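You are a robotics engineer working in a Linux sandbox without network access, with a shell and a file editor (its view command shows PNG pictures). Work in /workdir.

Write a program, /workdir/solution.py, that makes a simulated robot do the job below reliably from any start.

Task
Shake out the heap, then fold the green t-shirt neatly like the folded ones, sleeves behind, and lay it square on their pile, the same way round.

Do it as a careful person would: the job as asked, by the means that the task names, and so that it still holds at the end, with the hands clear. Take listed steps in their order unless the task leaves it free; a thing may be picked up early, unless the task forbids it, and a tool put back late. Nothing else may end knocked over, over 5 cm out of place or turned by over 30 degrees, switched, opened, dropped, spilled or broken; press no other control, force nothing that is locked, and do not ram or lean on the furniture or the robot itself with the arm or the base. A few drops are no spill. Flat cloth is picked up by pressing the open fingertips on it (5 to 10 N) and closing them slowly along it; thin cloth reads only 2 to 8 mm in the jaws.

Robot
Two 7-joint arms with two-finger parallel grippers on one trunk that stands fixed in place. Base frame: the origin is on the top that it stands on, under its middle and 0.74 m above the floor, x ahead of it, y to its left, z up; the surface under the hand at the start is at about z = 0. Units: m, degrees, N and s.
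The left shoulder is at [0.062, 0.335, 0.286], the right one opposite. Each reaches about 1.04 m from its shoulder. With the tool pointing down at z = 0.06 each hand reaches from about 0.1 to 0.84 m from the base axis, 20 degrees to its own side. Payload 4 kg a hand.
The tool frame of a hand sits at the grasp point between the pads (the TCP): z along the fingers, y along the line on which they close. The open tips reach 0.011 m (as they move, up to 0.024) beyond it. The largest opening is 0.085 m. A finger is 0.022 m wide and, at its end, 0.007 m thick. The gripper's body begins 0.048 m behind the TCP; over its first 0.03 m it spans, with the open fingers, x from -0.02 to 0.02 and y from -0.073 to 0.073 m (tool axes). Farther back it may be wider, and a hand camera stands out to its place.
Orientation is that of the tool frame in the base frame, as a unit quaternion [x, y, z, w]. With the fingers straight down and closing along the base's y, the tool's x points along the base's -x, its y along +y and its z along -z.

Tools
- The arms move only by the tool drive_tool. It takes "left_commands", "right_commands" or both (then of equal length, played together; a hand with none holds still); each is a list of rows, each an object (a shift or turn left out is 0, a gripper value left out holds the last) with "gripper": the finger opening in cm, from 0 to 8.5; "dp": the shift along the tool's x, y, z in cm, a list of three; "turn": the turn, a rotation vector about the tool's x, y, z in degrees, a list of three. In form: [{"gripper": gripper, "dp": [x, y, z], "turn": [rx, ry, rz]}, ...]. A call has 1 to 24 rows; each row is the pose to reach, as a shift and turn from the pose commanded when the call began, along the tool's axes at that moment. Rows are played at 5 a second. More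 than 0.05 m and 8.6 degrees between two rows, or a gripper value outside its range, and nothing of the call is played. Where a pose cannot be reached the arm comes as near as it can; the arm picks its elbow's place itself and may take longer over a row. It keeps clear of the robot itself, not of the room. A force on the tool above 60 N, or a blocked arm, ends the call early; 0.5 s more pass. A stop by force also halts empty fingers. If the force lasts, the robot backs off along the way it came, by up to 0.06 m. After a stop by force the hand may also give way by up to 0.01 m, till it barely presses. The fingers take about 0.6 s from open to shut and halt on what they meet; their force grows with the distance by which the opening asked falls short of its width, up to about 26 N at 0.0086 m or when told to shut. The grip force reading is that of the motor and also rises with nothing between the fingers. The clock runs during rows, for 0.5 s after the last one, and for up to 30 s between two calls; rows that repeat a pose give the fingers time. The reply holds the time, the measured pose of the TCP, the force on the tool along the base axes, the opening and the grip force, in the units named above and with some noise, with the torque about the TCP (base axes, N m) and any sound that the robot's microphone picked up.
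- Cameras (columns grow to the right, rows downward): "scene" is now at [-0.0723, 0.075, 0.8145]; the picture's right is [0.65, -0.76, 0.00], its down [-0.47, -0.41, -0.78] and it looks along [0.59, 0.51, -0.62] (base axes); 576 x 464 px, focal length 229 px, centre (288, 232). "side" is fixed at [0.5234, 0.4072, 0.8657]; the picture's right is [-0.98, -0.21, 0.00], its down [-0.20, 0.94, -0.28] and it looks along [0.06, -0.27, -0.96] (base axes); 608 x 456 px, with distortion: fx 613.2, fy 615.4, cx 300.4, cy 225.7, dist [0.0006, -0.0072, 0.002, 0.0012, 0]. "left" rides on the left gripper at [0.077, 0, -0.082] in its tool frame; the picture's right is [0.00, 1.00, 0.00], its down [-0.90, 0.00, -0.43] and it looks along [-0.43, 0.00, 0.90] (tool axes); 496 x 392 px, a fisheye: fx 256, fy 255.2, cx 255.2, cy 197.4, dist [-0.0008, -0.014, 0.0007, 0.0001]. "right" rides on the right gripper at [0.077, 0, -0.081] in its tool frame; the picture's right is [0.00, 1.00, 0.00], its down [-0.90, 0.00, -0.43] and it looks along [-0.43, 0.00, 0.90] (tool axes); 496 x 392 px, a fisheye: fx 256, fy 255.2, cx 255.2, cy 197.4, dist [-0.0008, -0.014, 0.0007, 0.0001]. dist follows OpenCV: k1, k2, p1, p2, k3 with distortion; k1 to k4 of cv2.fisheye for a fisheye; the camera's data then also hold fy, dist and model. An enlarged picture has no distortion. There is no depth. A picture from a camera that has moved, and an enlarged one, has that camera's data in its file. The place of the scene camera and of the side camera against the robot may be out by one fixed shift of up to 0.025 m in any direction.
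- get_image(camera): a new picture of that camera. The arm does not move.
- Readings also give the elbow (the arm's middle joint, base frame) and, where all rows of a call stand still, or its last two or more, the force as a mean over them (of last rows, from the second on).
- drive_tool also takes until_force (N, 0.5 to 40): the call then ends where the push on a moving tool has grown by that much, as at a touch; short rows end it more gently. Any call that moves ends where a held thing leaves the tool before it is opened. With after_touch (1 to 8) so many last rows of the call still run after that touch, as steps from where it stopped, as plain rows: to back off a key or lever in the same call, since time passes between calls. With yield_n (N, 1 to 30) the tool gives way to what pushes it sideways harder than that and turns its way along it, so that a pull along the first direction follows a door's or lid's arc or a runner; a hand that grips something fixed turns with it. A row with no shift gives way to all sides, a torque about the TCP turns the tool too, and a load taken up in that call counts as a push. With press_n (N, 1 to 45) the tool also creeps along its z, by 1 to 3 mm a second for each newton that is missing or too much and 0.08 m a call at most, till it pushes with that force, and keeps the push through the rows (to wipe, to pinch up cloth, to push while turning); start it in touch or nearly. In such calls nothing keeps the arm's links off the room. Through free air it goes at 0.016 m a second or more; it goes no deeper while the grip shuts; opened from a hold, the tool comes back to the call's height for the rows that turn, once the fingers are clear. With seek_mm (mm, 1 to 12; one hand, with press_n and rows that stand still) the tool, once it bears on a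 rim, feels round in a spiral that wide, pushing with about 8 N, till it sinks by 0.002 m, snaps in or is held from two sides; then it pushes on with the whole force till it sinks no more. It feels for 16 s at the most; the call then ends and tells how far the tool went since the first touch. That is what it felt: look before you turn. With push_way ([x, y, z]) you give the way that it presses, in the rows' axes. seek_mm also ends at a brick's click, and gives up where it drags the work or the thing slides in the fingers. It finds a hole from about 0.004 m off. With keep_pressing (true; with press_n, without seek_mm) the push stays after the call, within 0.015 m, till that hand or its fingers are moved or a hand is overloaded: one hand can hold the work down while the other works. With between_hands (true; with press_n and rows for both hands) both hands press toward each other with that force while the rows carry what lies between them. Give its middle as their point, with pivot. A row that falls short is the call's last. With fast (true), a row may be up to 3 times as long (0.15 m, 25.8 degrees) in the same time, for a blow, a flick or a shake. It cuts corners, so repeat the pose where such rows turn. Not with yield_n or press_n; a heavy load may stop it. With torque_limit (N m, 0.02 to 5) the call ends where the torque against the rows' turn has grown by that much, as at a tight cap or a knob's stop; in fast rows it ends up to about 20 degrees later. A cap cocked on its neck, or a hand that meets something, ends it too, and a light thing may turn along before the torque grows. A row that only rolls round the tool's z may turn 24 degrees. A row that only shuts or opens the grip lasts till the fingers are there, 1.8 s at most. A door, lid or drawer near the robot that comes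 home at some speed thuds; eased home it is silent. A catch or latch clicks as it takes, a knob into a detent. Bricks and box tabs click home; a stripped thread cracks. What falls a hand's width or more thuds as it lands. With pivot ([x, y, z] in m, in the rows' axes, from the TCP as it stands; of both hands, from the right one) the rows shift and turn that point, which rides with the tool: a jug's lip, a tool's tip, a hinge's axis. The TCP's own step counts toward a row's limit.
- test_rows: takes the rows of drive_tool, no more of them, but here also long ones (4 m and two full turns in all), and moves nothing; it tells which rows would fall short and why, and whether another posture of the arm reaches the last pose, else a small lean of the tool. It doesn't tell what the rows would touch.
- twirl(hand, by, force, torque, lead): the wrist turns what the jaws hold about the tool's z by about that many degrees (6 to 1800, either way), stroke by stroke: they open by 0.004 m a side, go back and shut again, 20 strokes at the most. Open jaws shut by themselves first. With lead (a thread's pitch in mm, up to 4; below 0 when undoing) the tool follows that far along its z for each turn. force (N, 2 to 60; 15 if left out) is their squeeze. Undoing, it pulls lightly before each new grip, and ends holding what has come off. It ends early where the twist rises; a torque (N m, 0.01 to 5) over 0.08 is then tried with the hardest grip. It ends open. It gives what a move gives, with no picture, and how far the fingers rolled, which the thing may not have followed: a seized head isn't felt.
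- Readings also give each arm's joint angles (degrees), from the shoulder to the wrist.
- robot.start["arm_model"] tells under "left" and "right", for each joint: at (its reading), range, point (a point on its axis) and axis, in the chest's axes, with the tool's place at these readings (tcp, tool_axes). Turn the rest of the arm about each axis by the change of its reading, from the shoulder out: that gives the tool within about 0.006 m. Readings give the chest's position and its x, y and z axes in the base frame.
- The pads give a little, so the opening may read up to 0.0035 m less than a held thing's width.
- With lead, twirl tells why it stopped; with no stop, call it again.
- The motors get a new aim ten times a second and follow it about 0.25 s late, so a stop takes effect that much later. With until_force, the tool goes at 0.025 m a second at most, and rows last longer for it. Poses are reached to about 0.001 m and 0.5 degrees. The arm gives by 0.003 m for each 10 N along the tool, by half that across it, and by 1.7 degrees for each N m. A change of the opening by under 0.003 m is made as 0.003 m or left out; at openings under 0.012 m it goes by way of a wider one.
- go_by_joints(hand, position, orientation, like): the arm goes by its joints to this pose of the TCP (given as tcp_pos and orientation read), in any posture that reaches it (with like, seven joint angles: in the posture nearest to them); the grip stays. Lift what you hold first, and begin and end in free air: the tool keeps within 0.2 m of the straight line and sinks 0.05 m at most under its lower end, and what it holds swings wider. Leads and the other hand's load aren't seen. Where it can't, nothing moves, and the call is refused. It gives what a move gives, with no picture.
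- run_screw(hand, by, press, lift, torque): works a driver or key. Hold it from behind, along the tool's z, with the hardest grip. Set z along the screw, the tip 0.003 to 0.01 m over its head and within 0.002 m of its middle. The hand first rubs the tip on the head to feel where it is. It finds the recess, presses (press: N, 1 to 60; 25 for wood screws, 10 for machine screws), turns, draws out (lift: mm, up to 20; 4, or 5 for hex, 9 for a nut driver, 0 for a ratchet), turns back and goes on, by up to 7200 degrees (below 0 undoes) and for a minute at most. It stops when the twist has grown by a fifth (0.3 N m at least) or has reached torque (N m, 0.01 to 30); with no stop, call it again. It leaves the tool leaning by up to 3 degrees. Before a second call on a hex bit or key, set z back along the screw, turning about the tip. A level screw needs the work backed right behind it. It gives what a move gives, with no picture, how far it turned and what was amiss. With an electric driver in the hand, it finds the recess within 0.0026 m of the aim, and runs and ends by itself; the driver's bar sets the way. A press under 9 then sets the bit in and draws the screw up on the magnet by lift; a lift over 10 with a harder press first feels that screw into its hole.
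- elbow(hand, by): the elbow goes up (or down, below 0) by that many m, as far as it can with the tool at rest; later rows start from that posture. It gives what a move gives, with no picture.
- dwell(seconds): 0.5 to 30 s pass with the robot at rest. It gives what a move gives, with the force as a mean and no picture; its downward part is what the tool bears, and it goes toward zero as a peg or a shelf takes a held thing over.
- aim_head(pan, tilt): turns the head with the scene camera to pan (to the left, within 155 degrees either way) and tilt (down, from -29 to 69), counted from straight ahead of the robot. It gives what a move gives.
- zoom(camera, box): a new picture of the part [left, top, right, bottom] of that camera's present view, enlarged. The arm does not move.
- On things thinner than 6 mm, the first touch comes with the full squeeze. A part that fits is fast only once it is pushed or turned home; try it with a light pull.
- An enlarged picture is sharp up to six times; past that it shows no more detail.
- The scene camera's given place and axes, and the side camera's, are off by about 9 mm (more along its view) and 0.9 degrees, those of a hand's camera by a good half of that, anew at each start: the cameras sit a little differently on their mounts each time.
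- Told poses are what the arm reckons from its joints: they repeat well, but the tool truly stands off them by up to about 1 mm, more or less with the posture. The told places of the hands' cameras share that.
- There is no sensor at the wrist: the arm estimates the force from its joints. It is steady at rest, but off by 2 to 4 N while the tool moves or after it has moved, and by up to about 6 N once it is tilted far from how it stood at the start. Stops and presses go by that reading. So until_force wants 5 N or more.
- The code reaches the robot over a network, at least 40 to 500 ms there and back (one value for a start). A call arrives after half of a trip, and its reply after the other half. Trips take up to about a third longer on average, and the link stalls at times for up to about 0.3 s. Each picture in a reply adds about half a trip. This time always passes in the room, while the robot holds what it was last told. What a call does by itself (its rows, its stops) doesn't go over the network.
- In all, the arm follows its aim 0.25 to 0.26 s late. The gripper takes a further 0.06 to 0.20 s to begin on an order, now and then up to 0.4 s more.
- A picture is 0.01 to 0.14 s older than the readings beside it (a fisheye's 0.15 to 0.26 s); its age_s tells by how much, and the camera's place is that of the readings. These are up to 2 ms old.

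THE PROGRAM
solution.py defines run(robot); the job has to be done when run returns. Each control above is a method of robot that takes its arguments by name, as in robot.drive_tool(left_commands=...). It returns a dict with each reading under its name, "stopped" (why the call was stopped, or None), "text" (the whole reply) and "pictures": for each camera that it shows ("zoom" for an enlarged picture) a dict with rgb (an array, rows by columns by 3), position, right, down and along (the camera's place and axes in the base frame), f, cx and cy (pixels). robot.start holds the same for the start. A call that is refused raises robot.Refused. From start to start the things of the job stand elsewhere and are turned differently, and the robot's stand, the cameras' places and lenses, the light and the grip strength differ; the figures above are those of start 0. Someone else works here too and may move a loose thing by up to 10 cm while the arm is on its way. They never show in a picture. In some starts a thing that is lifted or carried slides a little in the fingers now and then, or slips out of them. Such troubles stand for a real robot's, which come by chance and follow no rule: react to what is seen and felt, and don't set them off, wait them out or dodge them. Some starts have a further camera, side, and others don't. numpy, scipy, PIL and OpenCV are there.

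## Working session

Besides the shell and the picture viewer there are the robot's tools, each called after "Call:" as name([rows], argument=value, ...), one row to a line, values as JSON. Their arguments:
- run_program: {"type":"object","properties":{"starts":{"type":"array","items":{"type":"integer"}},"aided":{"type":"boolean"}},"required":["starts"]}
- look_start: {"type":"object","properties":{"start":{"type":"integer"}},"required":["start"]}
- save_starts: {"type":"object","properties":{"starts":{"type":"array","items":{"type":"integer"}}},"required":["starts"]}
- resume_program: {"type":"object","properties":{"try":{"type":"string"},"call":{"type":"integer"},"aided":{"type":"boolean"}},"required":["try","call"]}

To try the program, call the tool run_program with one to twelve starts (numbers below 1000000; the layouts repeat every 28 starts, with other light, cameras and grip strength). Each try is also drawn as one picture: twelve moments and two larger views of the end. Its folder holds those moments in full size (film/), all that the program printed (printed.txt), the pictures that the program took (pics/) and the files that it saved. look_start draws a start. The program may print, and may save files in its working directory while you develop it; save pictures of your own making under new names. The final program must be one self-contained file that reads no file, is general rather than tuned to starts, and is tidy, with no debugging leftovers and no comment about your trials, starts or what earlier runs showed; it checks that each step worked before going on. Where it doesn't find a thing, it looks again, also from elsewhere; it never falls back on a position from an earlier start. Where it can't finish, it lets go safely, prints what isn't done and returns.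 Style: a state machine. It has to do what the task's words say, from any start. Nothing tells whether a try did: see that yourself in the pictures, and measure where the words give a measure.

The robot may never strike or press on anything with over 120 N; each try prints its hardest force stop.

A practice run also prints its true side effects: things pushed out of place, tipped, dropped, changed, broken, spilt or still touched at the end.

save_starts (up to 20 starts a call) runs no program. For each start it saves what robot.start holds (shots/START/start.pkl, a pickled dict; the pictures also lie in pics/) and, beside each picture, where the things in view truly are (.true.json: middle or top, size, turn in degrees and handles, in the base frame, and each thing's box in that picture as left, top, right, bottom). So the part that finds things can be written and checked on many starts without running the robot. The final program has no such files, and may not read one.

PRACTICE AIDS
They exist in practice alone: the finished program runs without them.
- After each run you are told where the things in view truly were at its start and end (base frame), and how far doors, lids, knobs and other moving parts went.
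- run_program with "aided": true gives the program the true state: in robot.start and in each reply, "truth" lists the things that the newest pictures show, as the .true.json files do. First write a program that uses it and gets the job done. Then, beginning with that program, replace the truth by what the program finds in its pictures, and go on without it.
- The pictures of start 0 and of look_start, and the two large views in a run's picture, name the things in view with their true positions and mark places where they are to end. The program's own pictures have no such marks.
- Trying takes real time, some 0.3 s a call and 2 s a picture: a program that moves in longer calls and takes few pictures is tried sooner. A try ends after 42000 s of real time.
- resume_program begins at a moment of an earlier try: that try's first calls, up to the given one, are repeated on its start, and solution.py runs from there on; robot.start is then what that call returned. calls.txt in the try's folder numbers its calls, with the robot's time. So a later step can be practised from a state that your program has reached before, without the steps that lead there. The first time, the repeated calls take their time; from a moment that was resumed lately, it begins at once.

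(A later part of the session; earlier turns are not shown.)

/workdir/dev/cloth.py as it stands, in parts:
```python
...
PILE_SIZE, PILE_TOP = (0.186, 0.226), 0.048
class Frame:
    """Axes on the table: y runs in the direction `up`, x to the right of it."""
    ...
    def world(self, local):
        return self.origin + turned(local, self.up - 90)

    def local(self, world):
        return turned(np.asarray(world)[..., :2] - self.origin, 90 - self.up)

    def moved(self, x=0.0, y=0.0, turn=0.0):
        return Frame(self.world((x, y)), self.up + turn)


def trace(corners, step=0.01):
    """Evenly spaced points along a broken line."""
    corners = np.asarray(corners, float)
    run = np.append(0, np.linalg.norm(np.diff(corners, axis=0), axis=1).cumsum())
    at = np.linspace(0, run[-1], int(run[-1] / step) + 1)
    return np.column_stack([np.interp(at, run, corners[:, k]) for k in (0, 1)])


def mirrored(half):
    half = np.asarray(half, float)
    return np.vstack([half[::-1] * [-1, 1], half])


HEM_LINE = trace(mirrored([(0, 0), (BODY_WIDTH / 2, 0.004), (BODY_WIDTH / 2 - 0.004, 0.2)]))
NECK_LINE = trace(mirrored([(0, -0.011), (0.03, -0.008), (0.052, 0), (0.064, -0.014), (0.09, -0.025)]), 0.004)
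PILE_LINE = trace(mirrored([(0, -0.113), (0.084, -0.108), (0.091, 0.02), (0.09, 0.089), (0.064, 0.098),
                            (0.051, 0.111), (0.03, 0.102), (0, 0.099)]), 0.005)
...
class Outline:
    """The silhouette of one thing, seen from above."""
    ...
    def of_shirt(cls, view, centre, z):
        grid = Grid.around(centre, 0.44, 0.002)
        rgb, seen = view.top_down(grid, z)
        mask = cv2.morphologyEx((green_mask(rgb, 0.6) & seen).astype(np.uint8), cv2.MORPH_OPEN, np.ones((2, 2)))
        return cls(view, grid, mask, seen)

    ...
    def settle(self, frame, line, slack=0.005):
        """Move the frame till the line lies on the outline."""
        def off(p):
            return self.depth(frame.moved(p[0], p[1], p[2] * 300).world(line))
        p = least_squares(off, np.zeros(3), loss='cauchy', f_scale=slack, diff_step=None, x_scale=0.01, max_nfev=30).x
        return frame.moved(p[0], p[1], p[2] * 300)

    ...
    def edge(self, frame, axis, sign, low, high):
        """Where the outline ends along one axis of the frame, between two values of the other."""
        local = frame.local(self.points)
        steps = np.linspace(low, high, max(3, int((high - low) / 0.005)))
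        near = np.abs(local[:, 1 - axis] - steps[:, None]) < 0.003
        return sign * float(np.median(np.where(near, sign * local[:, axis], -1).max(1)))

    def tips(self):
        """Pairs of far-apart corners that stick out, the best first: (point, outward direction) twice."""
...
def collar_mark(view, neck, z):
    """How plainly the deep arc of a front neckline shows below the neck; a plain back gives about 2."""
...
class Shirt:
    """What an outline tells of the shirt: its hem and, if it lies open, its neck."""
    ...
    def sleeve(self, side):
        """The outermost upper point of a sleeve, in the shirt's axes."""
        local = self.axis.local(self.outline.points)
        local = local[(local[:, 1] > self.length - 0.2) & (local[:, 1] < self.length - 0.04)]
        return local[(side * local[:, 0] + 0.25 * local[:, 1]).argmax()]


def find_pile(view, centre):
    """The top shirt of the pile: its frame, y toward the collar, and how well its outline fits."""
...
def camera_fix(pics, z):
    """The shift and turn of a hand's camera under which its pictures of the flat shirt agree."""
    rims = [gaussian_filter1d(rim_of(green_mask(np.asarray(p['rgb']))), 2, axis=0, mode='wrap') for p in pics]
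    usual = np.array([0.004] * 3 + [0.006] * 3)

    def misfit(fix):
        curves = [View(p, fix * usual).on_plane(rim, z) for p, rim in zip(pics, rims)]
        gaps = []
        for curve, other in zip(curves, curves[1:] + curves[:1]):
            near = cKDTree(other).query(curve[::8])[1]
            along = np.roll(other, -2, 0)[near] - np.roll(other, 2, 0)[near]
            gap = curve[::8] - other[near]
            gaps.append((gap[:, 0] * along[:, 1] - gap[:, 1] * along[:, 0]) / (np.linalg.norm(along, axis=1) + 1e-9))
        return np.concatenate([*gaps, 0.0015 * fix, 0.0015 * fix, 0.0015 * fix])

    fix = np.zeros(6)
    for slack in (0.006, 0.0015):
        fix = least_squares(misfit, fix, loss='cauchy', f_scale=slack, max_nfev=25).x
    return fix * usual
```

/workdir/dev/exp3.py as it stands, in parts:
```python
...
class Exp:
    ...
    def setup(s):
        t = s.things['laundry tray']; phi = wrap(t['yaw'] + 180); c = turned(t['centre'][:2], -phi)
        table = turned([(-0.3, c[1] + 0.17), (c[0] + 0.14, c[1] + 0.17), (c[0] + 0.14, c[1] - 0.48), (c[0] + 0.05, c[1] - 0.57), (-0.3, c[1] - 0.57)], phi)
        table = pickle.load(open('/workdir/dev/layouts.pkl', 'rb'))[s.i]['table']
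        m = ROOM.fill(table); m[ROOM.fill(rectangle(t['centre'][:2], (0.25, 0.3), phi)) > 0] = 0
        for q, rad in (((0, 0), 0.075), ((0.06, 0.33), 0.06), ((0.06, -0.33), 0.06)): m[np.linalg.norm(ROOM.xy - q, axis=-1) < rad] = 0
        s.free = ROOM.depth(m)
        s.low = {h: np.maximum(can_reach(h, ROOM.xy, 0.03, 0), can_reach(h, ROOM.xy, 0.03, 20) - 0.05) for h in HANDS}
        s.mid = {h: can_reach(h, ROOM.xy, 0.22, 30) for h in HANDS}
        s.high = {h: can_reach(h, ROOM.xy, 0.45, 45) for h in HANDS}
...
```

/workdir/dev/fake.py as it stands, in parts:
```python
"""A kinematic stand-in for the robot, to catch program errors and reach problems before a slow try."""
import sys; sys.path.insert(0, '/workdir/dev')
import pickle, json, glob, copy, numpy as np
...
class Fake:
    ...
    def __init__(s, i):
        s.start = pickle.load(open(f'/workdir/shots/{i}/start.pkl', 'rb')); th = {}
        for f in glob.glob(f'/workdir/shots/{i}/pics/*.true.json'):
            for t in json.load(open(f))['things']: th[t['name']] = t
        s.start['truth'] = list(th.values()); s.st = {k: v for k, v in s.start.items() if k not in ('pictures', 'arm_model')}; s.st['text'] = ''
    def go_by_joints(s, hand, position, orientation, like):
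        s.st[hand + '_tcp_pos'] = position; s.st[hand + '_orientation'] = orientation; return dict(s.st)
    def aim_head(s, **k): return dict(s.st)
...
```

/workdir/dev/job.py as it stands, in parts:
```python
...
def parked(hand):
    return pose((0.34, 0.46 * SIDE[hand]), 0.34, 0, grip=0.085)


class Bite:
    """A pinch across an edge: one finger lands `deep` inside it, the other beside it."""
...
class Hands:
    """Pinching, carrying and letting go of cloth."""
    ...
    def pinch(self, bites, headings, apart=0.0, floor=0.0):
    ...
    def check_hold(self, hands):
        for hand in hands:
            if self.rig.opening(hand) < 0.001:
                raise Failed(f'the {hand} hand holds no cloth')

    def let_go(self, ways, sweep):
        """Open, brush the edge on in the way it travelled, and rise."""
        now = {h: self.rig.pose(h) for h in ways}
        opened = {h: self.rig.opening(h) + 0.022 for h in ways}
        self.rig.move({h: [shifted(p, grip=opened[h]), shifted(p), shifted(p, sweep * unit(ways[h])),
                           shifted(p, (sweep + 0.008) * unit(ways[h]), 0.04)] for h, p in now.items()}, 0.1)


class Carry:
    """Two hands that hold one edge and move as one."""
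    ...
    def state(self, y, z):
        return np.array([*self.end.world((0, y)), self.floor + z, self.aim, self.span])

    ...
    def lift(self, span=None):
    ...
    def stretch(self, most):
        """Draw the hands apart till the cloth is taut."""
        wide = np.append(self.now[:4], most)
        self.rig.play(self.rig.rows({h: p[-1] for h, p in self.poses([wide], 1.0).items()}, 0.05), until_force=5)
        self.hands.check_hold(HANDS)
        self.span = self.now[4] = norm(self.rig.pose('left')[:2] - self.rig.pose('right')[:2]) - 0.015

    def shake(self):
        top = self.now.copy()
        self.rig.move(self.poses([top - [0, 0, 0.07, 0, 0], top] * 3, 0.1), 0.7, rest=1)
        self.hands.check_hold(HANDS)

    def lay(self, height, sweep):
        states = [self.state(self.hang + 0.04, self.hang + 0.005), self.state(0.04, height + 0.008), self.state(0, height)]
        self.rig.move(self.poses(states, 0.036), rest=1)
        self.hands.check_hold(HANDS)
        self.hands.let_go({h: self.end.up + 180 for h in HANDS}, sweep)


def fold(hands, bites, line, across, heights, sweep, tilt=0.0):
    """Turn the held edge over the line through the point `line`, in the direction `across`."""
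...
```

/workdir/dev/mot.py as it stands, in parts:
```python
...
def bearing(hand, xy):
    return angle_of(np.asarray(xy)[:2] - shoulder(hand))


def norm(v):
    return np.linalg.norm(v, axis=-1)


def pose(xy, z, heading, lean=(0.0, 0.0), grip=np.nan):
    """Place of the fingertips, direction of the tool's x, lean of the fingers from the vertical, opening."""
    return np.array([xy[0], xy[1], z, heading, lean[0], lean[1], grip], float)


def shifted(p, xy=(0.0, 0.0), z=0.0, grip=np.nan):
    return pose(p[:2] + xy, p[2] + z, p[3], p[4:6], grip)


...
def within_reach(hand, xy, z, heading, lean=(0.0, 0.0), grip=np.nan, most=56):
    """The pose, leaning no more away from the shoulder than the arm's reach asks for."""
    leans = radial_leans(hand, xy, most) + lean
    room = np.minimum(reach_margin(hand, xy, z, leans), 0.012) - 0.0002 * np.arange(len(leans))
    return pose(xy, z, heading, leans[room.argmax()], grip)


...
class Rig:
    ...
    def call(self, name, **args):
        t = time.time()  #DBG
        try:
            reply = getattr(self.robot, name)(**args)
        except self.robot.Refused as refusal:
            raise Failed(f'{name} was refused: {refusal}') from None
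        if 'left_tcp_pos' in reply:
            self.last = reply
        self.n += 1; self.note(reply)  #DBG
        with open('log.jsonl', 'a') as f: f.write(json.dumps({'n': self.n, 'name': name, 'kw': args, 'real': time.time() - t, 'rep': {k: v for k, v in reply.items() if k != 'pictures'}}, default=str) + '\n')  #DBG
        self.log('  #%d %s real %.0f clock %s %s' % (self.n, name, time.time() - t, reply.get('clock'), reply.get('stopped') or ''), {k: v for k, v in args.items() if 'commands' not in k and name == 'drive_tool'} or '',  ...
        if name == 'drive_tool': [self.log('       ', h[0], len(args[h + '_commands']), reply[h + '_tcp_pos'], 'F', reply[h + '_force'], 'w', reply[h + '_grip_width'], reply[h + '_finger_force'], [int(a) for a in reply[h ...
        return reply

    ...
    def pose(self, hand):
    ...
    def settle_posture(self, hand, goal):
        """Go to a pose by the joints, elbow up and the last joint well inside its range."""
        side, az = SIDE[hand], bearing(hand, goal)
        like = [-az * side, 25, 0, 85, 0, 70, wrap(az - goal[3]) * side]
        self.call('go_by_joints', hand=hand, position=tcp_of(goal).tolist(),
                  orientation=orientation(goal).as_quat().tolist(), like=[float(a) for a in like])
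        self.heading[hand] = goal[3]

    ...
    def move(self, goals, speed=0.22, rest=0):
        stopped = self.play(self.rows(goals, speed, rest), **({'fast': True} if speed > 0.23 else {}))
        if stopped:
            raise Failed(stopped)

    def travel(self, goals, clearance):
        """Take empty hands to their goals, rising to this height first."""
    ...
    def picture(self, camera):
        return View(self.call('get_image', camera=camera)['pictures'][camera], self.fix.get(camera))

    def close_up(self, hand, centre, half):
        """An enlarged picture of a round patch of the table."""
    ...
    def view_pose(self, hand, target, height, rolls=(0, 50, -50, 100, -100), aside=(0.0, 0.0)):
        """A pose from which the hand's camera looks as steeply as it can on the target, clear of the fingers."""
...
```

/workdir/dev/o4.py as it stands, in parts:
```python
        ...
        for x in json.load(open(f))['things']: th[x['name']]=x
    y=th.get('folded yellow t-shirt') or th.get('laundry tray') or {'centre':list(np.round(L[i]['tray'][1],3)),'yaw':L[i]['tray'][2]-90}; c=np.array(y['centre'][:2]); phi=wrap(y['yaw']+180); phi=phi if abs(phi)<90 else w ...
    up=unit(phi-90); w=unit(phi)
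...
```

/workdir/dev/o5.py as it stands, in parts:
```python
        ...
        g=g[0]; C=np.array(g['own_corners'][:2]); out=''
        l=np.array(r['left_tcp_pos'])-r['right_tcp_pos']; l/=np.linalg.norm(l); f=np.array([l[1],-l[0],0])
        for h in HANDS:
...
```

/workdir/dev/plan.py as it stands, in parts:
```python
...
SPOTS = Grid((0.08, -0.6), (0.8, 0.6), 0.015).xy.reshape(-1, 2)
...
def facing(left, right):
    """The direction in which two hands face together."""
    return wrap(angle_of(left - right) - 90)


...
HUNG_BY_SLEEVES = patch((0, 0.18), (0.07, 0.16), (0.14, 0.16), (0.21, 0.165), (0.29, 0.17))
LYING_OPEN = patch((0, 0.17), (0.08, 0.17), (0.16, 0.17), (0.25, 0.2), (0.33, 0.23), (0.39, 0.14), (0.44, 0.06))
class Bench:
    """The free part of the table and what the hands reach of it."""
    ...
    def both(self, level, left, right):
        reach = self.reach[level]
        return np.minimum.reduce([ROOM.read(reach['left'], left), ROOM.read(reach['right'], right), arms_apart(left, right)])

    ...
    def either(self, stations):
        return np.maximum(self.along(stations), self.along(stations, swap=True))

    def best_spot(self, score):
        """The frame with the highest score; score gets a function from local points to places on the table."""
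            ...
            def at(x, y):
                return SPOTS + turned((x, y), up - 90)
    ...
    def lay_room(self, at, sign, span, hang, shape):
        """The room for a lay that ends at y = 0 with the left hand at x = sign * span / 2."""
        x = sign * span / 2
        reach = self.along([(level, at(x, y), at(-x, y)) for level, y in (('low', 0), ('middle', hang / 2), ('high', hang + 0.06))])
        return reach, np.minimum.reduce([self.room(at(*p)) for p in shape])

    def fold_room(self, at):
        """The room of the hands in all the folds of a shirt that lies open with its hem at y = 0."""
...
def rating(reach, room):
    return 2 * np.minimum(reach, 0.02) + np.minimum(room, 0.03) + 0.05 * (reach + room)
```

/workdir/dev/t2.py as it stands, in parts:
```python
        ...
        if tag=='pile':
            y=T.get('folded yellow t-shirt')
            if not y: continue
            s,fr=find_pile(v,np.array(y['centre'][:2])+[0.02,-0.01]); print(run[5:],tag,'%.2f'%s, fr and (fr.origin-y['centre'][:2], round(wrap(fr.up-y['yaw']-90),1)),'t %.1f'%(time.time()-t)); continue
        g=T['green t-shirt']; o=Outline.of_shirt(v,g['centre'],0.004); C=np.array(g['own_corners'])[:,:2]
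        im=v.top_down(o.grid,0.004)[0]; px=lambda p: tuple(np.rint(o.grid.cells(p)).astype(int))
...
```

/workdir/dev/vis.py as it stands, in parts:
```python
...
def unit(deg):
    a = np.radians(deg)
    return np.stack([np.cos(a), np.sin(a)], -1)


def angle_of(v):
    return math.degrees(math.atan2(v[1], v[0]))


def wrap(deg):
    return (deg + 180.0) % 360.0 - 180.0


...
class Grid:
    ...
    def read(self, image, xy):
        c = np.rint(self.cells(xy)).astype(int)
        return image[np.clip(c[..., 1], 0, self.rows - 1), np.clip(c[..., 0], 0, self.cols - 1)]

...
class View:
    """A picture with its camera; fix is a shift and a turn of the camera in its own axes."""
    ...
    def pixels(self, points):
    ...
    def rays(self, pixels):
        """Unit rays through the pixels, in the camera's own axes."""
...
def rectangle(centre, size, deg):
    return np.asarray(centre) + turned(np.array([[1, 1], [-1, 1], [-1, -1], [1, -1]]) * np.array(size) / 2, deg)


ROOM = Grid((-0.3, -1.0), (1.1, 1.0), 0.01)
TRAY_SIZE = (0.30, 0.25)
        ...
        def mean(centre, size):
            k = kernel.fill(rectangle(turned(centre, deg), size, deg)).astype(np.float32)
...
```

```bash
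cd /workdir; cat > dev/exp4.py <<'E'
import sys; sys.path.insert(0, '/workdir/dev')
import pickle, traceback
from job import *

STARTS = [6, 0, 7, 24, 8, 2, 9, 14, 1, 19, 27, 11]
def which(robot):
    for i in range(28):
        s = pickle.load(open(f'/workdir/shots/{i}/start.pkl', 'rb'))
        if i in STARTS and np.allclose(s['left_tcp_pos'], robot.start['left_tcp_pos'], atol=0.002) and np.allclose(s['right_tcp_pos'], robot.start['right_tcp_pos'], atol=0.002): return i

FLAT = mirrored([(0.161, 0), (0.161, 0.26), (0.205, 0.243), (0.247, 0.322), (0.132, 0.39), (0.064, 0.424), (0.052, 0.438), (0.03, 0.43), (0, 0.427)][::-1])

class Job:
    def __init__(s, robot):
        s.robot = robot; s.rig = Rig(robot); s.hands = Hands(s.rig); s.log = s.rig.log
        s.i = robot.i if hasattr(robot, 'expect') else which(robot); k = s.k = STARTS.index(s.i)
        s.deep = (0.022, 0.029)[(k // 2) % 2]
        s.sweep, s.tilt = ((0.0, 0), (0.03, 0), (0.0, 35))[k % 3]
        s.calibrated = False; s.shaken = False
        s.log('START', s.i, 'deep', s.deep, 'sweep', s.sweep, 'tilt', s.tilt)

    def expect(s, poly, hem=None):
        if hasattr(s.robot, 'expect'): s.robot.expect(poly, hem)

    def look(s, tag, half=0.3, height=0.52, z=0.004, **k):
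        rig = s.rig
        for attempt in range(2):
            rig.travel({s.eye: rig.view_pose(s.eye, s.where, height, **k), OTHER[s.eye]: parked(OTHER[s.eye])}, 0.16)
            o = Outline.of_shirt(rig.close_up(s.eye, s.where, half), s.where, z)
            s.log('LOOK', tag, 'call', rig.n, 'area', o.area, o.whole, {k: v for k, v in rig.things['green t-shirt'].items() if k not in ('name', 'box', 'corners')})
            s.where = o.centre
            if o.whole: break
            half = 0.34
        return o

    def survey(s):
        rig = s.rig
        for h in sorted(HANDS, key=lambda h: -SIDE[h] * rig.tcp(h)[1]):
            rig.settle_posture(h, pose((0.42, 0.30 * SIDE[h]), 0.40, 0, (20, 0)))
        L = pickle.load(open('/workdir/dev/layouts.pkl', 'rb'))[s.i]
        seed = L['tray'][1]; s.where = L['green']; s.table = L['table']
        s.eye = 'left' if seed[1] > 0 else 'right'
        s.see_pile(seed)
        return s.inspect

    def see_pile(s, seed):
        rig = s.rig
        rig.travel({s.eye: rig.view_pose(s.eye, seed, 0.48), OTHER[s.eye]: parked(OTHER[s.eye])}, 0.16)
        fit, s.pile = find_pile(rig.close_up(s.eye, seed, 0.22), seed)
        y = rig.things['folded yellow t-shirt']
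        s.log('PILE call', rig.n, fit, s.pile.origin, s.pile.up, 'err', s.pile.origin - y['centre'][:2], wrap(s.pile.up - y['yaw'] - 90))
        s.bench = Bench(s.table, s.pile)

    def inspect(s):
        o = s.look('inspect'); s.outline = o; sh = s.shirt = Shirt(o)
        s.log('hem', sh.hem_fit, 'neck', sh.neck_fit, 'len', sh.length, 'skew', wrap(sh.axis.up - sh.hem.up), 'truth corners', sh.hem.local(np.array(s.rig.things['green t-shirt']['own_corners'][:2])).ravel())
        if sh.hem_fit < 0.72 or not s.shaken: return s.shake_out
        if not s.calibrated: return s.calibrate
        g = s.rig.things['green t-shirt']; C = np.array(g['own_corners'])[:, :2]; a, b = C[1] - C[0], np.array(g['centre'][:2]) - C[0]
        s.face_up = a[0] * b[1] - a[1] * b[0] > 0
        if sh.length > 0.375 and sh.neck_fit > 0.7:
            s.log('mark', collar_mark(o.view, sh.neck, 0.003), 'face_up', s.face_up, 'sleeves', sh.sleeve(-1), sh.sleeve(1))
            if not s.face_up: return s.fold_sides
        return s.spread

    def calibrate(s):
        rig = s.rig; pics = [s.outline.view.pic]; az = bearing(s.eye, s.where)
        for roll in (-110, 110):
            rig.travel({s.eye: rig.view_pose(s.eye, s.where, 0.5, rolls=(roll,), aside=0.06 * unit(az + roll))}, 0.16)
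            pics.append(rig.close_up(s.eye, s.where, 0.3).pic)
        rig.fix[s.eye] = camera_fix(pics, 0.004); s.calibrated = True
        s.log('FIX', rig.fix[s.eye] * 1000)
        s.see_pile(s.pile.origin)
        return s.inspect

    def shake_out(s):
        bench = s.bench
        bites = [Bite(p, d + 180, 0.04, beside=0.012) for p, d in s.outline.tips()[0]]
        room = lambda l, r: min(bench.both('pinch', l.at, r.at), 0.002 * (100 - abs(facing(l.at, r.at))))
        left, right = max((bites, bites[::-1]), key=lambda b: room(*b))
        s.log('tips', left.at, right.at, room(left, right))
        if room(left, right) < 0.006: return lambda: s.pull(bites)
        def score(at, sign):
            reach, free = bench.lay_room(at, sign, 0.38, 0.28, HUNG_BY_SLEEVES)
            again = bench.either([('pinch', at(0.15, 0.29), at(-0.15, 0.29))])
            return rating(np.minimum(reach, again - 0.01), free - 0.02)
        value, end, sign = bench.best_spot(score); s.log('PLAN', value, end.origin, end.up, sign)
        c = Carry(s.hands, {'left': left, 'right': right}, end, sign, 0.38, 0.29)
        s.where = end.world((0, 0.14))
        c.lift(0.3); c.stretch(0.48); s.log('SPAN', c.span); c.shake(); c.lay(0.01, 0.0); s.shaken = True
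        s.expect(end.world(mirrored([(0, 0.29), (0.161, 0.29), (0.155, 0.05), (0.21, 0.03), (0.2, -0.01), (0, 0)])), end.world([(0.16, 0.29), (-0.16, 0.29)]))
        return s.inspect

    def pull(s, bites):
        bench, rig = s.bench, s.rig; best = None
        for b, rest in (bites, bites[::-1]):
            gap = norm(SPOTS - rest.at)
            other = SPOTS + (rest.at - SPOTS) * np.minimum(1, 0.34 / (gap + 1e-6))[:, None]
            for h in HANDS:
                reach = np.minimum(bench.either([('pinch', SPOTS, other)]) - 0.03, ROOM.read(bench.reach['low'][h], SPOTS))
                value = rating(np.minimum(reach, ROOM.read(bench.reach['pinch'][h], b.at)), np.minimum(bench.room(SPOTS) - 0.04, bench.room((SPOTS + other) / 2) - 0.06))
                value = value - 0.08 * norm(SPOTS - b.at) - 0.5 * np.maximum(0.27 - gap, 0)
                if best is None or value.max() > best[0]: best = (value.max(), h, b, SPOTS[value.argmax()], other[value.argmax()])
        _, h, b, to, other = best; turn = wrap(angle_of(other - to) - b.inward); s.log('PULL', best[0], h, b.at, to, turn)
        rig.travel({OTHER[h]: parked(OTHER[h])}, 0.16) if OTHER[h] == s.eye else None
        headings, _ = s.hands.headings({h: b}, [({h: to}, turn)])
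        s.hands.pinch({h: b}, headings); p = rig.pose(h)
        rig.move({h: [shifted(p, z=0.03), within_reach(h, to, 0.03, headings[h] + turn), within_reach(h, to, 0.01, headings[h] + turn)]}, 0.2)
        s.hands.let_go({h: angle_of(to - other)}, 0.0); s.where = (to + other) / 2
        f = Frame(to, angle_of(other - to)); d = norm(other - to); s.expect(f.world(mirrored([(0, -0.02), (0.08, d / 2), (0, d + 0.02)])))
        return s.inspect

    def spread(s):
        bench, sh, o = s.bench, s.shirt, s.outline; hem = sh.hem; bites = {}
        for side in (-1, 1):
            x = o.edge(hem, 0, side, 0.015, 0.04) - side * 0.014
            bites[side] = Bite(hem.world((x, o.edge(hem, 1, -1, x - 0.006, x + 0.006))), hem.up, s.deep)
        span = norm(bites[1].at - bites[-1].at) + 0.004; plans = []
        for mine in (-1, 1):
            start = min(bench.both('pinch', bites[mine].at, bites[-mine].at), 0.002 * (110 - abs(facing(bites[mine].at, bites[-mine].at))))
            def score(at, sign):
                if sign != (-mine if s.face_up else mine): return np.full(len(SPOTS), -9.0)
                reach, free = bench.lay_room(at, sign, span, 0.41, LYING_OPEN)
                return rating(np.minimum(np.minimum(reach, start), bench.fold_room(at) - 0.01), free)
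            plans.append((*bench.best_spot(score), mine))
        value, end, sign, mine = max(plans, key=lambda p: p[0]); s.log('PLAN', value, end.origin, end.up, sign, 'reversed' if sign != mine else 'same', 'span', span)
        c = Carry(s.hands, {'left': bites[mine], 'right': bites[-mine]}, end, sign, span, 0.41)
        s.where = end.world((0, 0.21)); c.lift(); c.shake(); c.lay(0.008, s.sweep)
        s.expect(end.world(FLAT), end.world([(-0.16, 0), (0.16, 0)]))
        return s.inspect

    def assign(s, a, b, *more):
        room = lambda l, r: s.bench.both('pinch', l.at, r.at) - 0.0001 * abs(facing(l.at, r.at))
        l, r = max(((a, b), (b, a)), key=lambda p: room(*p)); s.log('assign room', room(l, r))
        return {'left': l, 'right': r}

    def fold_sides(s):
        sh = s.shirt; axis = sh.axis; o = s.outline; L = sh.length; half = PILE_SIZE[0] / 2
        first = 1 if np.array([1, 0]) @ unit(axis.up - 90) > 0 else -1
        for side in (first, -first):
            x = o.edge(axis, 0, side, 0.015, 0.04); y = o.edge(axis, 1, -1, x - side * 0.02 - 0.008, x - side * 0.02 + 0.008) + 0.014
            across = axis.up + 90 * side; tip = sh.sleeve(side)
            bites = s.assign(Bite(axis.world((x, y)), across, s.deep), Bite(axis.world(tip - [0, 0.004]), across, 0.034))
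            heights = {h: 0.009 if b.deep < 0.03 else 0.014 for h, b in bites.items()}
            s.log('FOLD side', side, 'hem', x, y, 'tip', tip)
            fold(s.hands, bites, axis.world((side * half, 0)), across, heights, s.sweep, s.tilt)
            s.expect(axis.world(np.clip(FLAT, [-half if side < 0 or side != first else -1, -1], [half if side > 0 or side != first else 1, 1])))
            o = sh.outline = s.look('side fold')
            line = np.vstack([NECK_LINE + [0, L], HEM_LINE[(np.abs(HEM_LINE[:, 0]) < 0.06) | ((HEM_LINE[:, 0] * side < 0) & (side == first))]])
            was = axis; axis = sh.axis = o.settle(axis, line, 0.004)
            s.log('shift', was.local(axis.origin), wrap(axis.up - was.up), 'edges', np.array([[o.edge(axis, 0, g, y - 0.01, y + 0.01) for y in np.arange(0.02, L - 0.04, 0.05)] for g in (-1, 1)]))
        s.outline = o; s.axis = axis; s.length = L
        return s.fold_hem

    def centred(s, o, axis, low, high):
        ys = np.linspace(low, high, 7); e = np.array([[o.edge(axis, 0, g, y - 0.01, y + 0.01) for y in ys] for g in (-1, 1)])
        k, b = np.polyfit(ys, e.mean(0), 1); s.log('centred widths', e[1] - e[0], k, b)
        return axis.moved(b, 0, -math.degrees(k))

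    def fold_hem(s):
        o = s.outline; axis = s.centred(o, s.axis, 0.04, s.length - 0.06); top = s.length; found = []
        for side in (-1, 1):
            x = o.edge(axis, 0, side, 0.015, 0.04) - side * 0.016
            found.append(Bite(axis.world((x, o.edge(axis, 1, -1, x - 0.006, x + 0.006))), axis.up, s.deep + 0.004, thick=0.003))
        bites = s.assign(*found); y = top - PILE_SIZE[1] + 0.006
        fold(s.hands, bites, axis.world((0, y)), axis.up, {h: 0.02 for h in HANDS}, s.sweep, s.tilt)
        s.expect(axis.world(np.clip(FLAT, [-0.093, y], [0.093, 1])))
        s.where = axis.world((0, top - 0.113)); s.axis = Frame(s.where, axis.up)
        s.see_pile(s.pile.origin); s.see_pack('hem fold')
        return s.stack

    def see_pack(s, tag, z=0.012):
        o = s.outline = s.look(tag, 0.22, 0.48, z)
        f = s.centred(o, Frame(o.centre, s.axis.up), -0.07, 0.06); y = o.edge(f, 1, -1, -0.05, 0.05)
        s.axis = f.moved(0, y); s.log('PACK', tag, s.axis.origin, s.axis.up, 'top', np.array([o.edge(s.axis, 1, 1, x - 0.004, x + 0.004) for x in (-0.08, -0.052, 0, 0.052, 0.08)]), 'in pile', s.pile.local(s.axis.origin), wrap(s.axis.up - s.pile.up))

    def fold_bites(s):
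        o, axis = s.outline, s.axis; found = {}
        for side in (-1, 1):
            x = o.edge(axis, 0, side, 0.015, 0.04) - side * 0.02
            found[side] = Bite(axis.world((x, o.edge(axis, 1, -1, x - 0.006, x + 0.006))), axis.up, s.deep + 0.008, thick=0.005, beside=0.012)
        return found

    def carry_two(s, end, floor, tag):
        found = s.fold_bites(); span = norm(found[1].at - found[-1].at); x = span / 2
        def room(mine):
            return min(s.bench.both('pinch', found[mine].at, found[-mine].at), s.bench.both('middle', end.world((-mine * x, 0)), end.world((mine * x, 0))), s.bench.both('middle', end.world((-mine * x, 0.28)), end.world((mine * x, 0.28))))
        mine = max((-1, 1), key=room); s.log('CARRY', tag, mine, room(mine))
        if room(mine) < 0 and floor: s.log('wrong parity'); return False
        c = Carry(s.hands, {'left': found[mine], 'right': found[-mine]}, end, -mine, span, 0.22, floor)
        c.lift(); s.rig.picture('scene'); c.lay(0.012, 0.0); s.done(end, floor, tag); return True

    def done(s, end, floor, tag):
        s.expect(end.moved(0, 0.1).world(PILE_LINE))
        s.where = end.world((0, 0.1)); s.axis = end; s.see_pack(tag, floor + 0.012)
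        s.log('aimed', end.origin, end.up, 'got', end.local(s.axis.origin), wrap(s.axis.up - end.up))

    def carry_one(s, end, floor, tag, flip, hang=0.22, lift_from=0.0):
        rig, h, axis = s.rig, s.eye, s.axis
        b = Bite(axis.origin, axis.up, s.deep + 0.016, thick=0.005, beside=0.012)
        turn = wrap(end.up + 180 * flip - axis.up); top = end.world((0, hang + 0.06))
        headings, _ = s.hands.headings({h: b}, [({h: top}, turn), ({h: end.origin}, turn)]); hd = headings[h]
        s.hands.pinch({h: b}, headings, floor=lift_from); p = rig.pose(h)
        if hang:
            rig.move({h: [shifted(p, z=0.04), within_reach(h, axis.world((0, 0.06)), floor + hang + 0.02, hd), within_reach(h, top, floor + hang + 0.04, hd + turn)]}, 0.18, rest=1)
            rig.picture('scene')
            rig.move({h: [within_reach(h, end.world((0, y)), floor + z, hd + turn) for y, z in ((hang + 0.04, hang + 0.005), (0.04, 0.02), (0, 0.012))]}, 0.18, rest=1)
        else:
            rig.move({h: [shifted(p, z=0.006), within_reach(h, end.origin, floor + 0.012, hd + turn)]}, 0.1, rest=1)
        s.hands.let_go({h: end.up + 180}, 0.0); s.done(end, floor, tag)

    def stack(s):
        end = s.pile.moved(0, -0.103)
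        if s.i in (6, 7, 8, 9, 1, 27):
            if s.carry_two(end, PILE_TOP, 'two hands on pile'):
                s.carry_one(s.axis.moved(0, -0.04, 0), PILE_TOP, 'slide on pile', 0, hang=0, lift_from=PILE_TOP)
                return None
        if s.i in (0, 2, 19):
            s.carry_one(end, PILE_TOP, 'one hand flip on pile', 1)
        else:
            s.carry_two(s.axis.moved(0, 0.12, 180), 0.0, 'table flip')
            s.carry_one(s.axis.moved(0, -0.1, 0), 0.0, 'slide on table', 0, hang=0)
            s.carry_one(end, PILE_TOP, 'one hand on pile', 0)
        return s.tray

    def tray(s):
        rig, h = s.rig, s.eye; t = rig.things['laundry tray']; f = Frame(t['centre'], s.pile.up + wrap(t['yaw'] + 90 - s.pile.up))
        b = Bite(f.world((0, 0.15)), f.up + 180, 0.018, beside=0.01); way = unit(f.up + s.k % 4 * -10)
        hd = s.hands.headings({h: b}, [({h: b.at + 0.2 * way}, 0)])[0][h]
        p = pose(b.at, 0.005, hd, 12 * unit(b.inward), b.opening)
        rig.travel({h: shifted(p, z=0.13, grip=b.opening)}, 0.13)
        rig.move({h: [shifted(p, z=0.02), p, shifted(p, grip=0.0), shifted(p)]}, 0.15); s.log('TRAY', t)
        rig.move({h: shifted(p, 0.2 * way)}, 0.1); rig.picture('scene'); s.log('TRAY', rig.things['laundry tray'], rig.things['folded yellow t-shirt'])
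        rig.move({h: [shifted(p), shifted(p), shifted(p, grip=0.028), shifted(p), shifted(p, z=0.1)]}, 0.1)
        s.look('after tray', 0.22, 0.48, 0.06); s.log('TRAY', rig.things['laundry tray'], rig.things['folded yellow t-shirt'])

def run(robot):
    job = Job(robot); state = job.survey; fails = 0; steps = 0
    while state and steps < 16 and job.rig.last['clock'] < 270:
        steps += 1; job.log('STATE', state.__name__, job.rig.last['clock'])
        try: state = state()
        except Failed as e:
            job.log('FAILED', state.__name__, e); print('FAILED', state.__name__, e); fails += 1
            if fails > 2 or state.__name__ in ('stack', 'tray'): break
            if 'holds no' in str(e) or 'left the' in str(e): job.deep += 0.006
            job.rig.move({h: shifted(job.rig.pose(h), grip=0.05) for h in HANDS}); state = job.inspect
    print('end', job.rig.last['clock'])
E
cat >> dev/fake.py <<'E'

import cv2, os
from cloth import *
class Fake2(Fake):
    def __init__(s, i):
        super().__init__(i); s.i = i; L = pickle.load(open('/workdir/dev/layouts.pkl', 'rb'))[i]
        th = {t['name']: t for t in s.st['truth']}; c, up = L['tray'][1], L['tray'][2]
        if 'folded yellow t-shirt' in th: up = th['folded yellow t-shirt']['yaw'] + 90; c = th['folded yellow t-shirt']['centre'][:2]
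        elif abs(wrap(up + 90)) > 90: up += 180
        s.pile = Frame(c, up); s.table = L['table']
        for n in ('folded yellow t-shirt', 'laundry tray'): th[n] = {'name': n, 'centre': [*c, 0.03], 'yaw': up - 90}
        g = th.setdefault('green t-shirt', {'name': 'green t-shirt', 'centre': [*L['green'], 0], 'own_corners': [[*L['green'], 0]] * 2 + [[*(L['green'] + d), 0] for d in ([0.1, 0], [-0.1, 0])]})
        s.g = g; s.st['truth'] = s.start['truth'] = list(th.values())
        A, B = np.array(g['own_corners'])[2:, :2]; d = np.linalg.norm(A - B)
        s.cloth = Frame(A, angle_of(B - A)).world(mirrored([(0, -0.02), (0.08, d / 2), (0, d + 0.02)]))
        s.mount = {}
        for h in ('left', 'right'):
            v = View(s.start['pictures'][h]); T = Rot.from_quat(s.start[h + '_orientation']).as_matrix()
            s.mount[h] = (T.T @ (v.at - s.start[h + '_tcp_pos']), T.T @ v.axes, v.pic)
        s.err = np.array([0.003, -0.004, 0.004, 0.005, -0.006, 0.004]); s.trace = []
    def expect(s, poly, hem):
        s.cloth = poly; s.g['centre'] = [*poly.mean(0), 0]
        if hem is not None:
            a, b = hem[1] - hem[0], poly.mean(0) - hem[0]; face_up = len(poly) < 14 and s.i % 2
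            if (a[0] * b[1] - a[1] * b[0] > 0) != bool(face_up): hem = hem[::-1]
            s.g['own_corners'] = [[*p, 0] for p in (*hem, *hem)]
        s.trace.append(poly)
    def test_rows(s, **k): return {'text': ''}
    def zoom(s, camera, box):
        o, ax, pic = s.mount[camera]; T = Rot.from_quat(s.st[camera + '_orientation']).as_matrix(); r, d, a = (T @ ax).T
        v = View({**pic, 'position': s.st[camera + '_tcp_pos'] + T @ o, 'right': r, 'down': d, 'along': a})
        l, t, rr, b = box; rays = v.rays(np.array([[(l + rr) / 2, (t + b) / 2], [l, (t + b) / 2], [rr, (t + b) / 2]])) @ v.axes.T
        a = rays[0]; r = np.cross(d, a); r /= np.linalg.norm(r); d = np.cross(a, r)
        z = {'position': v.at, 'right': r, 'down': d, 'along': a, 'f': 248 / np.tan(np.arccos(rays[1] @ rays[2]) / 2), 'cx': 248, 'cy': 248, 'rgb': np.zeros((496, 496, 3), np.uint8) + np.uint8([140, 95, 60])}
        true = View(z, s.err)
        on = np.linalg.norm(s.cloth.mean(0) - s.pile.origin) < 0.08
        for poly, h, col in ((s.table[1:-1], 0, (220, 170, 90)), (rectangle(s.pile.origin, TRAY_SIZE, s.pile.up), 0.014, (90, 55, 40)), (s.pile.world(np.vstack([PILE_LINE])), 0.04, (215, 170, 55)), (s.cloth, 0.004 + 0.056 * on, (80, 135, 90))):
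            uv = true.pixels(np.column_stack([poly, np.full(len(poly), h)]))
            if np.abs(uv).max() < 5000: cv2.fillPoly(z['rgb'], [np.rint(uv * 16).astype(np.int32)], col, cv2.LINE_AA, 4)
        return {'text': '', 'pictures': {'zoom': z}, 'truth': s.st['truth']}
def draw(f, path=None):
    im = np.full((260, 260, 3), 255, np.uint8)
    px = lambda p: np.rint(np.stack([130 - (np.atleast_2d(p)[:, 1] - 0.1) * 180, 220 - np.atleast_2d(p)[:, 0] * 180], -1)).astype(np.int32)
    cv2.fillPoly(im, [px(f.table)], (150, 210, 240)); cv2.fillPoly(im, [px(rectangle(f.pile.origin, TRAY_SIZE, f.pile.up))], (40, 60, 110))
    for q in ((0, 0), (0.06, 0.33), (0.06, -0.33)): cv2.circle(im, tuple(px(q)[0]), 9, (0, 0, 0), -1)
    for k, p in enumerate(f.trace): cv2.polylines(im, [px(p)], True, [(255, 0, 0), (0, 150, 0), (0, 0, 255), (200, 0, 200)][k % 4])
    cv2.putText(im, str(f.i), (5, 25), 0, 0.7, (0, 0, 0), 2); return im
E
cat > dev/dry.py <<'E'
import sys; sys.path.insert(0,'/workdir/dev')
import os, time, importlib, traceback
from fake import *
mod=importlib.import_module(sys.argv[1]); ims=[]
for i in map(int,sys.argv[2:]):
    os.makedirs(f'/tmp/dry/{i}',exist_ok=True); os.chdir(f'/tmp/dry/{i}'); os.system('rm -f debug.txt log.jsonl')
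    f=Fake2(i); t=time.time(); print('== start',i)
    try: mod.run(f)
    except Exception: traceback.print_exc()
    print('cpu %.1f'%(time.time()-t)); os.system("grep -E 'PLAN|PULL|CARRY|assign|FIX|parity' debug.txt | cut -c1-120"); ims.append(draw(f))
while len(ims)%7: ims.append(ims[0]*0)
cv2.imwrite('/workdir/view/dry.png',np.vstack([np.hstack(ims[k:k+7]) for k in range(0,len(ims),7)]))
E
python3 dev/dry.py exp4 6 0 2>&1 | tail -60
```

```text
PLAN 0.068 [ 0.335 -0.195] 0.0 -1
FIX [ 2.824 -4.175  0.241  4.958 -5.496  0.304]
PLAN -0.099 [ 0.56 -0.15] 130.0 1 same span 0.298
assign room 0.047
assign room 0.014
assign room 0.006
CARRY two hands on pile 1 -0.088
wrong parity
CARRY table flip 1 0.034
PULL 0.058 left [0.521 0.38 ] [0.485 0.12 ] 64.817
PLAN 0.075 [0.335 0.135] -20.0 -1
FIX [ 1.732 -4.33   0.161  4.441 -3.525 -0.327]
PLAN 0.029 [ 0.56 -0.15] 130.0 1 same span 0.3
assign room 0.047
assign room 0.014
assign room 0.007
== start 6
!!! REACH left [ 0.632 -0.094  0.091] 0.7425342133987674 0.7349104571178253
!!! REACH left [ 0.633 -0.095  0.06 ] 0.7612130017351869 0.7577290881635043
!!! REACH left [ 0.633 -0.095  0.035] 0.7592318317943743 0.7577290881635043
!!! REACH left [ 0.633 -0.095  0.035] 0.7592454927369104 0.7577429814191621
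!!! REACH left [ 0.633 -0.095  0.035] 0.7592454927369104 0.7577429814191621
!!! REACH left [ 0.633 -0.095  0.035] 0.7592454927369104 0.7577429814191621
!!! REACH left [ 0.633 -0.095  0.035] 0.7592454927369104 0.7577429814191621
!!! REACH left [ 0.631 -0.092  0.045] 0.7342991553216506 0.7319018886901898
!!! REACH left [0.283 0.195 0.06 ] 0.2449961517575975 0.23110064153892845
!!! REACH left [0.283 0.195 0.035] 0.23786823038008378 0.23110064153892845
!!! REACH left [0.283 0.195 0.035] 0.23784351198418202 0.23107034664913387
!!! REACH left [0.283 0.195 0.035] 0.23784351198418202 0.23107034664913387
!!! REACH left [0.283 0.195 0.035] 0.23784351198418202 0.23107034664913387
!!! REACH left [0.283 0.195 0.035] 0.23784351198418202 0.23107034664913387
!!! REACH left [0.283 0.195 0.055] 0.2433593796750119 0.23107034664913487
!!! REACH left [ 0.578 -0.132  0.028] 0.7397631883146489 0.7384097622554369
!!! REACH left [ 0.578 -0.152  0.028] 0.7541204911431386 0.7527930234484246
!!! REACH left [ 0.578 -0.172  0.028] 0.7687299750869165 0.7674279212784709
!!! REACH left [ 0.578 -0.154  0.028] 0.7554456149902576 0.7541193060188836
!!! REACH left [ 0.578 -0.136  0.028] 0.7423597210839804 0.741010124735552
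end 160.4
cpu 6.1
== start 0
!!! REACH left [ 0.694 -0.078  0.045] 0.7357540924095274 0.732653021399013
!!! REACH left [ 0.696 -0.08   0.059] 0.7396283695795469 0.7352001287044939
!!! REACH left [ 0.698 -0.082  0.072] 0.7437310961995657 0.7377480809540125
!!! REACH left [ 0.631 -0.092  0.091] 0.7405741947325938 0.7329310464859066
!!! REACH left [ 0.632 -0.093  0.06 ] 0.7592304586043718 0.7557366073747029
!!! REACH left [ 0.632 -0.093  0.035] 0.757243827993359 0.7557366073747029
!!! REACH left [ 0.632 -0.093  0.035] 0.7572116103359041 0.7557045690354844
!!! REACH left [ 0.632 -0.093  0.035] 0.7572116103359041 0.7557045690354844
!!! REACH left [ 0.632 -0.093  0.035] 0.7572116103359041 0.7557045690354844
!!! REACH left [ 0.632 -0.093  0.035] 0.7572116103359041 0.7557045690354844
end 144.2
cpu 6.1
```

```bash
cd /workdir; cat > dev/t3.py <<'E'
import sys; sys.path.insert(0,'/workdir/dev')
from fake import *
from job import *
from exp4 import FLAT
ims=[]
for i in range(28):
    f=Fake2(i); b=Bench(f.table,f.pile); out=''
    for want in (-1,1):
        def score(at,sign):
            if sign!=want: return np.full(len(SPOTS),-9.0)
            reach,free=b.lay_room(at,sign,0.298,0.41,LYING_OPEN)
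            return np.minimum(np.minimum(reach,b.fold_room(at))*2,free+0.01)
        v,e,s=b.best_spot(score); f.trace.append(e.world(FLAT))
        at=lambda x,y:e.world((x,y)); r,fr=b.lay_room(at,want,0.298,0.41,LYING_OPEN)
        out+=' | sign %d up %4d lay %.3f fold %.3f free %.3f'%(want,e.up,r,b.fold_room(at),fr)
    print(i,out); ims.append(draw(f))
cv2.imwrite('/workdir/view/dry.png',np.vstack([np.hstack(ims[k:k+7]) for k in range(0,len(ims),7)]))
E
python3 dev/t3.py
```

```text
0  | sign -1 up   40 lay 0.023 fold 0.022 free 0.037 | sign 1 up  130 lay 0.008 fold 0.017 free 0.017
1  | sign -1 up   50 lay 0.010 fold 0.003 free -0.009 | sign 1 up -140 lay 0.000 fold 0.007 free -0.009
2  | sign -1 up   50 lay 0.004 fold 0.019 free -0.005 | sign 1 up  140 lay -0.011 fold 0.004 free -0.037
3  | sign -1 up   40 lay 0.009 fold 0.036 free 0.005 | sign 1 up  140 lay 0.000 fold 0.007 free -0.017
4  | sign -1 up   50 lay 0.015 fold 0.016 free 0.009 | sign 1 up  140 lay -0.011 fold 0.004 free -0.031
5  | sign -1 up   50 lay 0.004 fold 0.019 free 0.005 | sign 1 up  140 lay -0.016 fold 0.003 free -0.039
6  | sign -1 up  -40 lay 0.009 fold 0.019 free -0.005 | sign 1 up -150 lay -0.020 fold -0.022 free -0.055
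7  | sign -1 up  -40 lay 0.006 fold 0.022 free -0.005 | sign 1 up -140 lay -0.018 fold -0.017 free -0.055
8  | sign -1 up  -40 lay 0.009 fold 0.019 free -0.005 | sign 1 up -150 lay -0.020 fold -0.022 free -0.045
9  | sign -1 up  -30 lay 0.007 fold 0.013 free -0.005 | sign 1 up -150 lay -0.020 fold -0.022 free -0.055
10  | sign -1 up   50 lay 0.014 fold 0.012 free 0.009 | sign 1 up  130 lay 0.008 fold 0.017 free 0.005
11  | sign -1 up   50 lay 0.004 fold 0.019 free 0.005 | sign 1 up  140 lay -0.016 fold 0.003 free -0.045
12  | sign -1 up   50 lay 0.010 fold 0.003 free 0.009 | sign 1 up -140 lay 0.000 fold 0.007 free -0.005
13  | sign -1 up   40 lay 0.009 fold 0.036 free -0.005 | sign 1 up  140 lay -0.007 fold 0.015 free -0.023
14  | sign -1 up   50 lay -0.001 fold 0.007 free -0.005 | sign 1 up  140 lay -0.018 fold -0.017 free -0.051
15  | sign -1 up   50 lay 0.010 fold 0.002 free -0.009 | sign 1 up  150 lay -0.020 fold -0.022 free -0.051
16  | sign -1 up   60 lay -0.010 fold -0.013 free -0.031 | sign 1 up -130 lay -0.014 fold -0.012 free -0.039
17  | sign -1 up   40 lay 0.027 fold 0.032 free 0.045 | sign 1 up  130 lay 0.008 fold 0.017 free 0.005
18  | sign -1 up  -50 lay -0.003 fold -0.002 free -0.015 | sign 1 up -140 lay -0.022 fold -0.027 free -0.069
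19  | sign -1 up   50 lay 0.015 fold 0.016 free 0.031 | sign 1 up  140 lay -0.007 fold 0.015 free -0.023
20  | sign -1 up   50 lay 0.004 fold 0.019 free -0.009 | sign 1 up  140 lay -0.018 fold -0.017 free -0.045
21  | sign -1 up  -50 lay 0.010 fold 0.002 free -0.009 | sign 1 up  150 lay -0.018 fold -0.013 free -0.057
22  | sign -1 up   50 lay -0.001 fold 0.007 free -0.005 | sign 1 up  150 lay -0.020 fold -0.022 free -0.059
23  | sign -1 up   40 lay 0.001 fold 0.013 free -0.009 | sign 1 up  140 lay -0.016 fold 0.003 free -0.031
24  | sign -1 up   50 lay 0.015 fold 0.016 free 0.037 | sign 1 up  140 lay -0.007 fold 0.015 free -0.023
25  | sign -1 up  -40 lay 0.010 fold 0.030 free 0.015 | sign 1 up  150 lay -0.018 fold -0.013 free -0.027
26  | sign -1 up   50 lay 0.015 fold 0.016 free -0.009 | sign 1 up  140 lay -0.011 fold 0.004 free -0.037
27  | sign -1 up  -50 lay -0.004 fold -0.002 free -0.017 | sign 1 up  130 lay -0.006 fold 0.005 free -0.037
```

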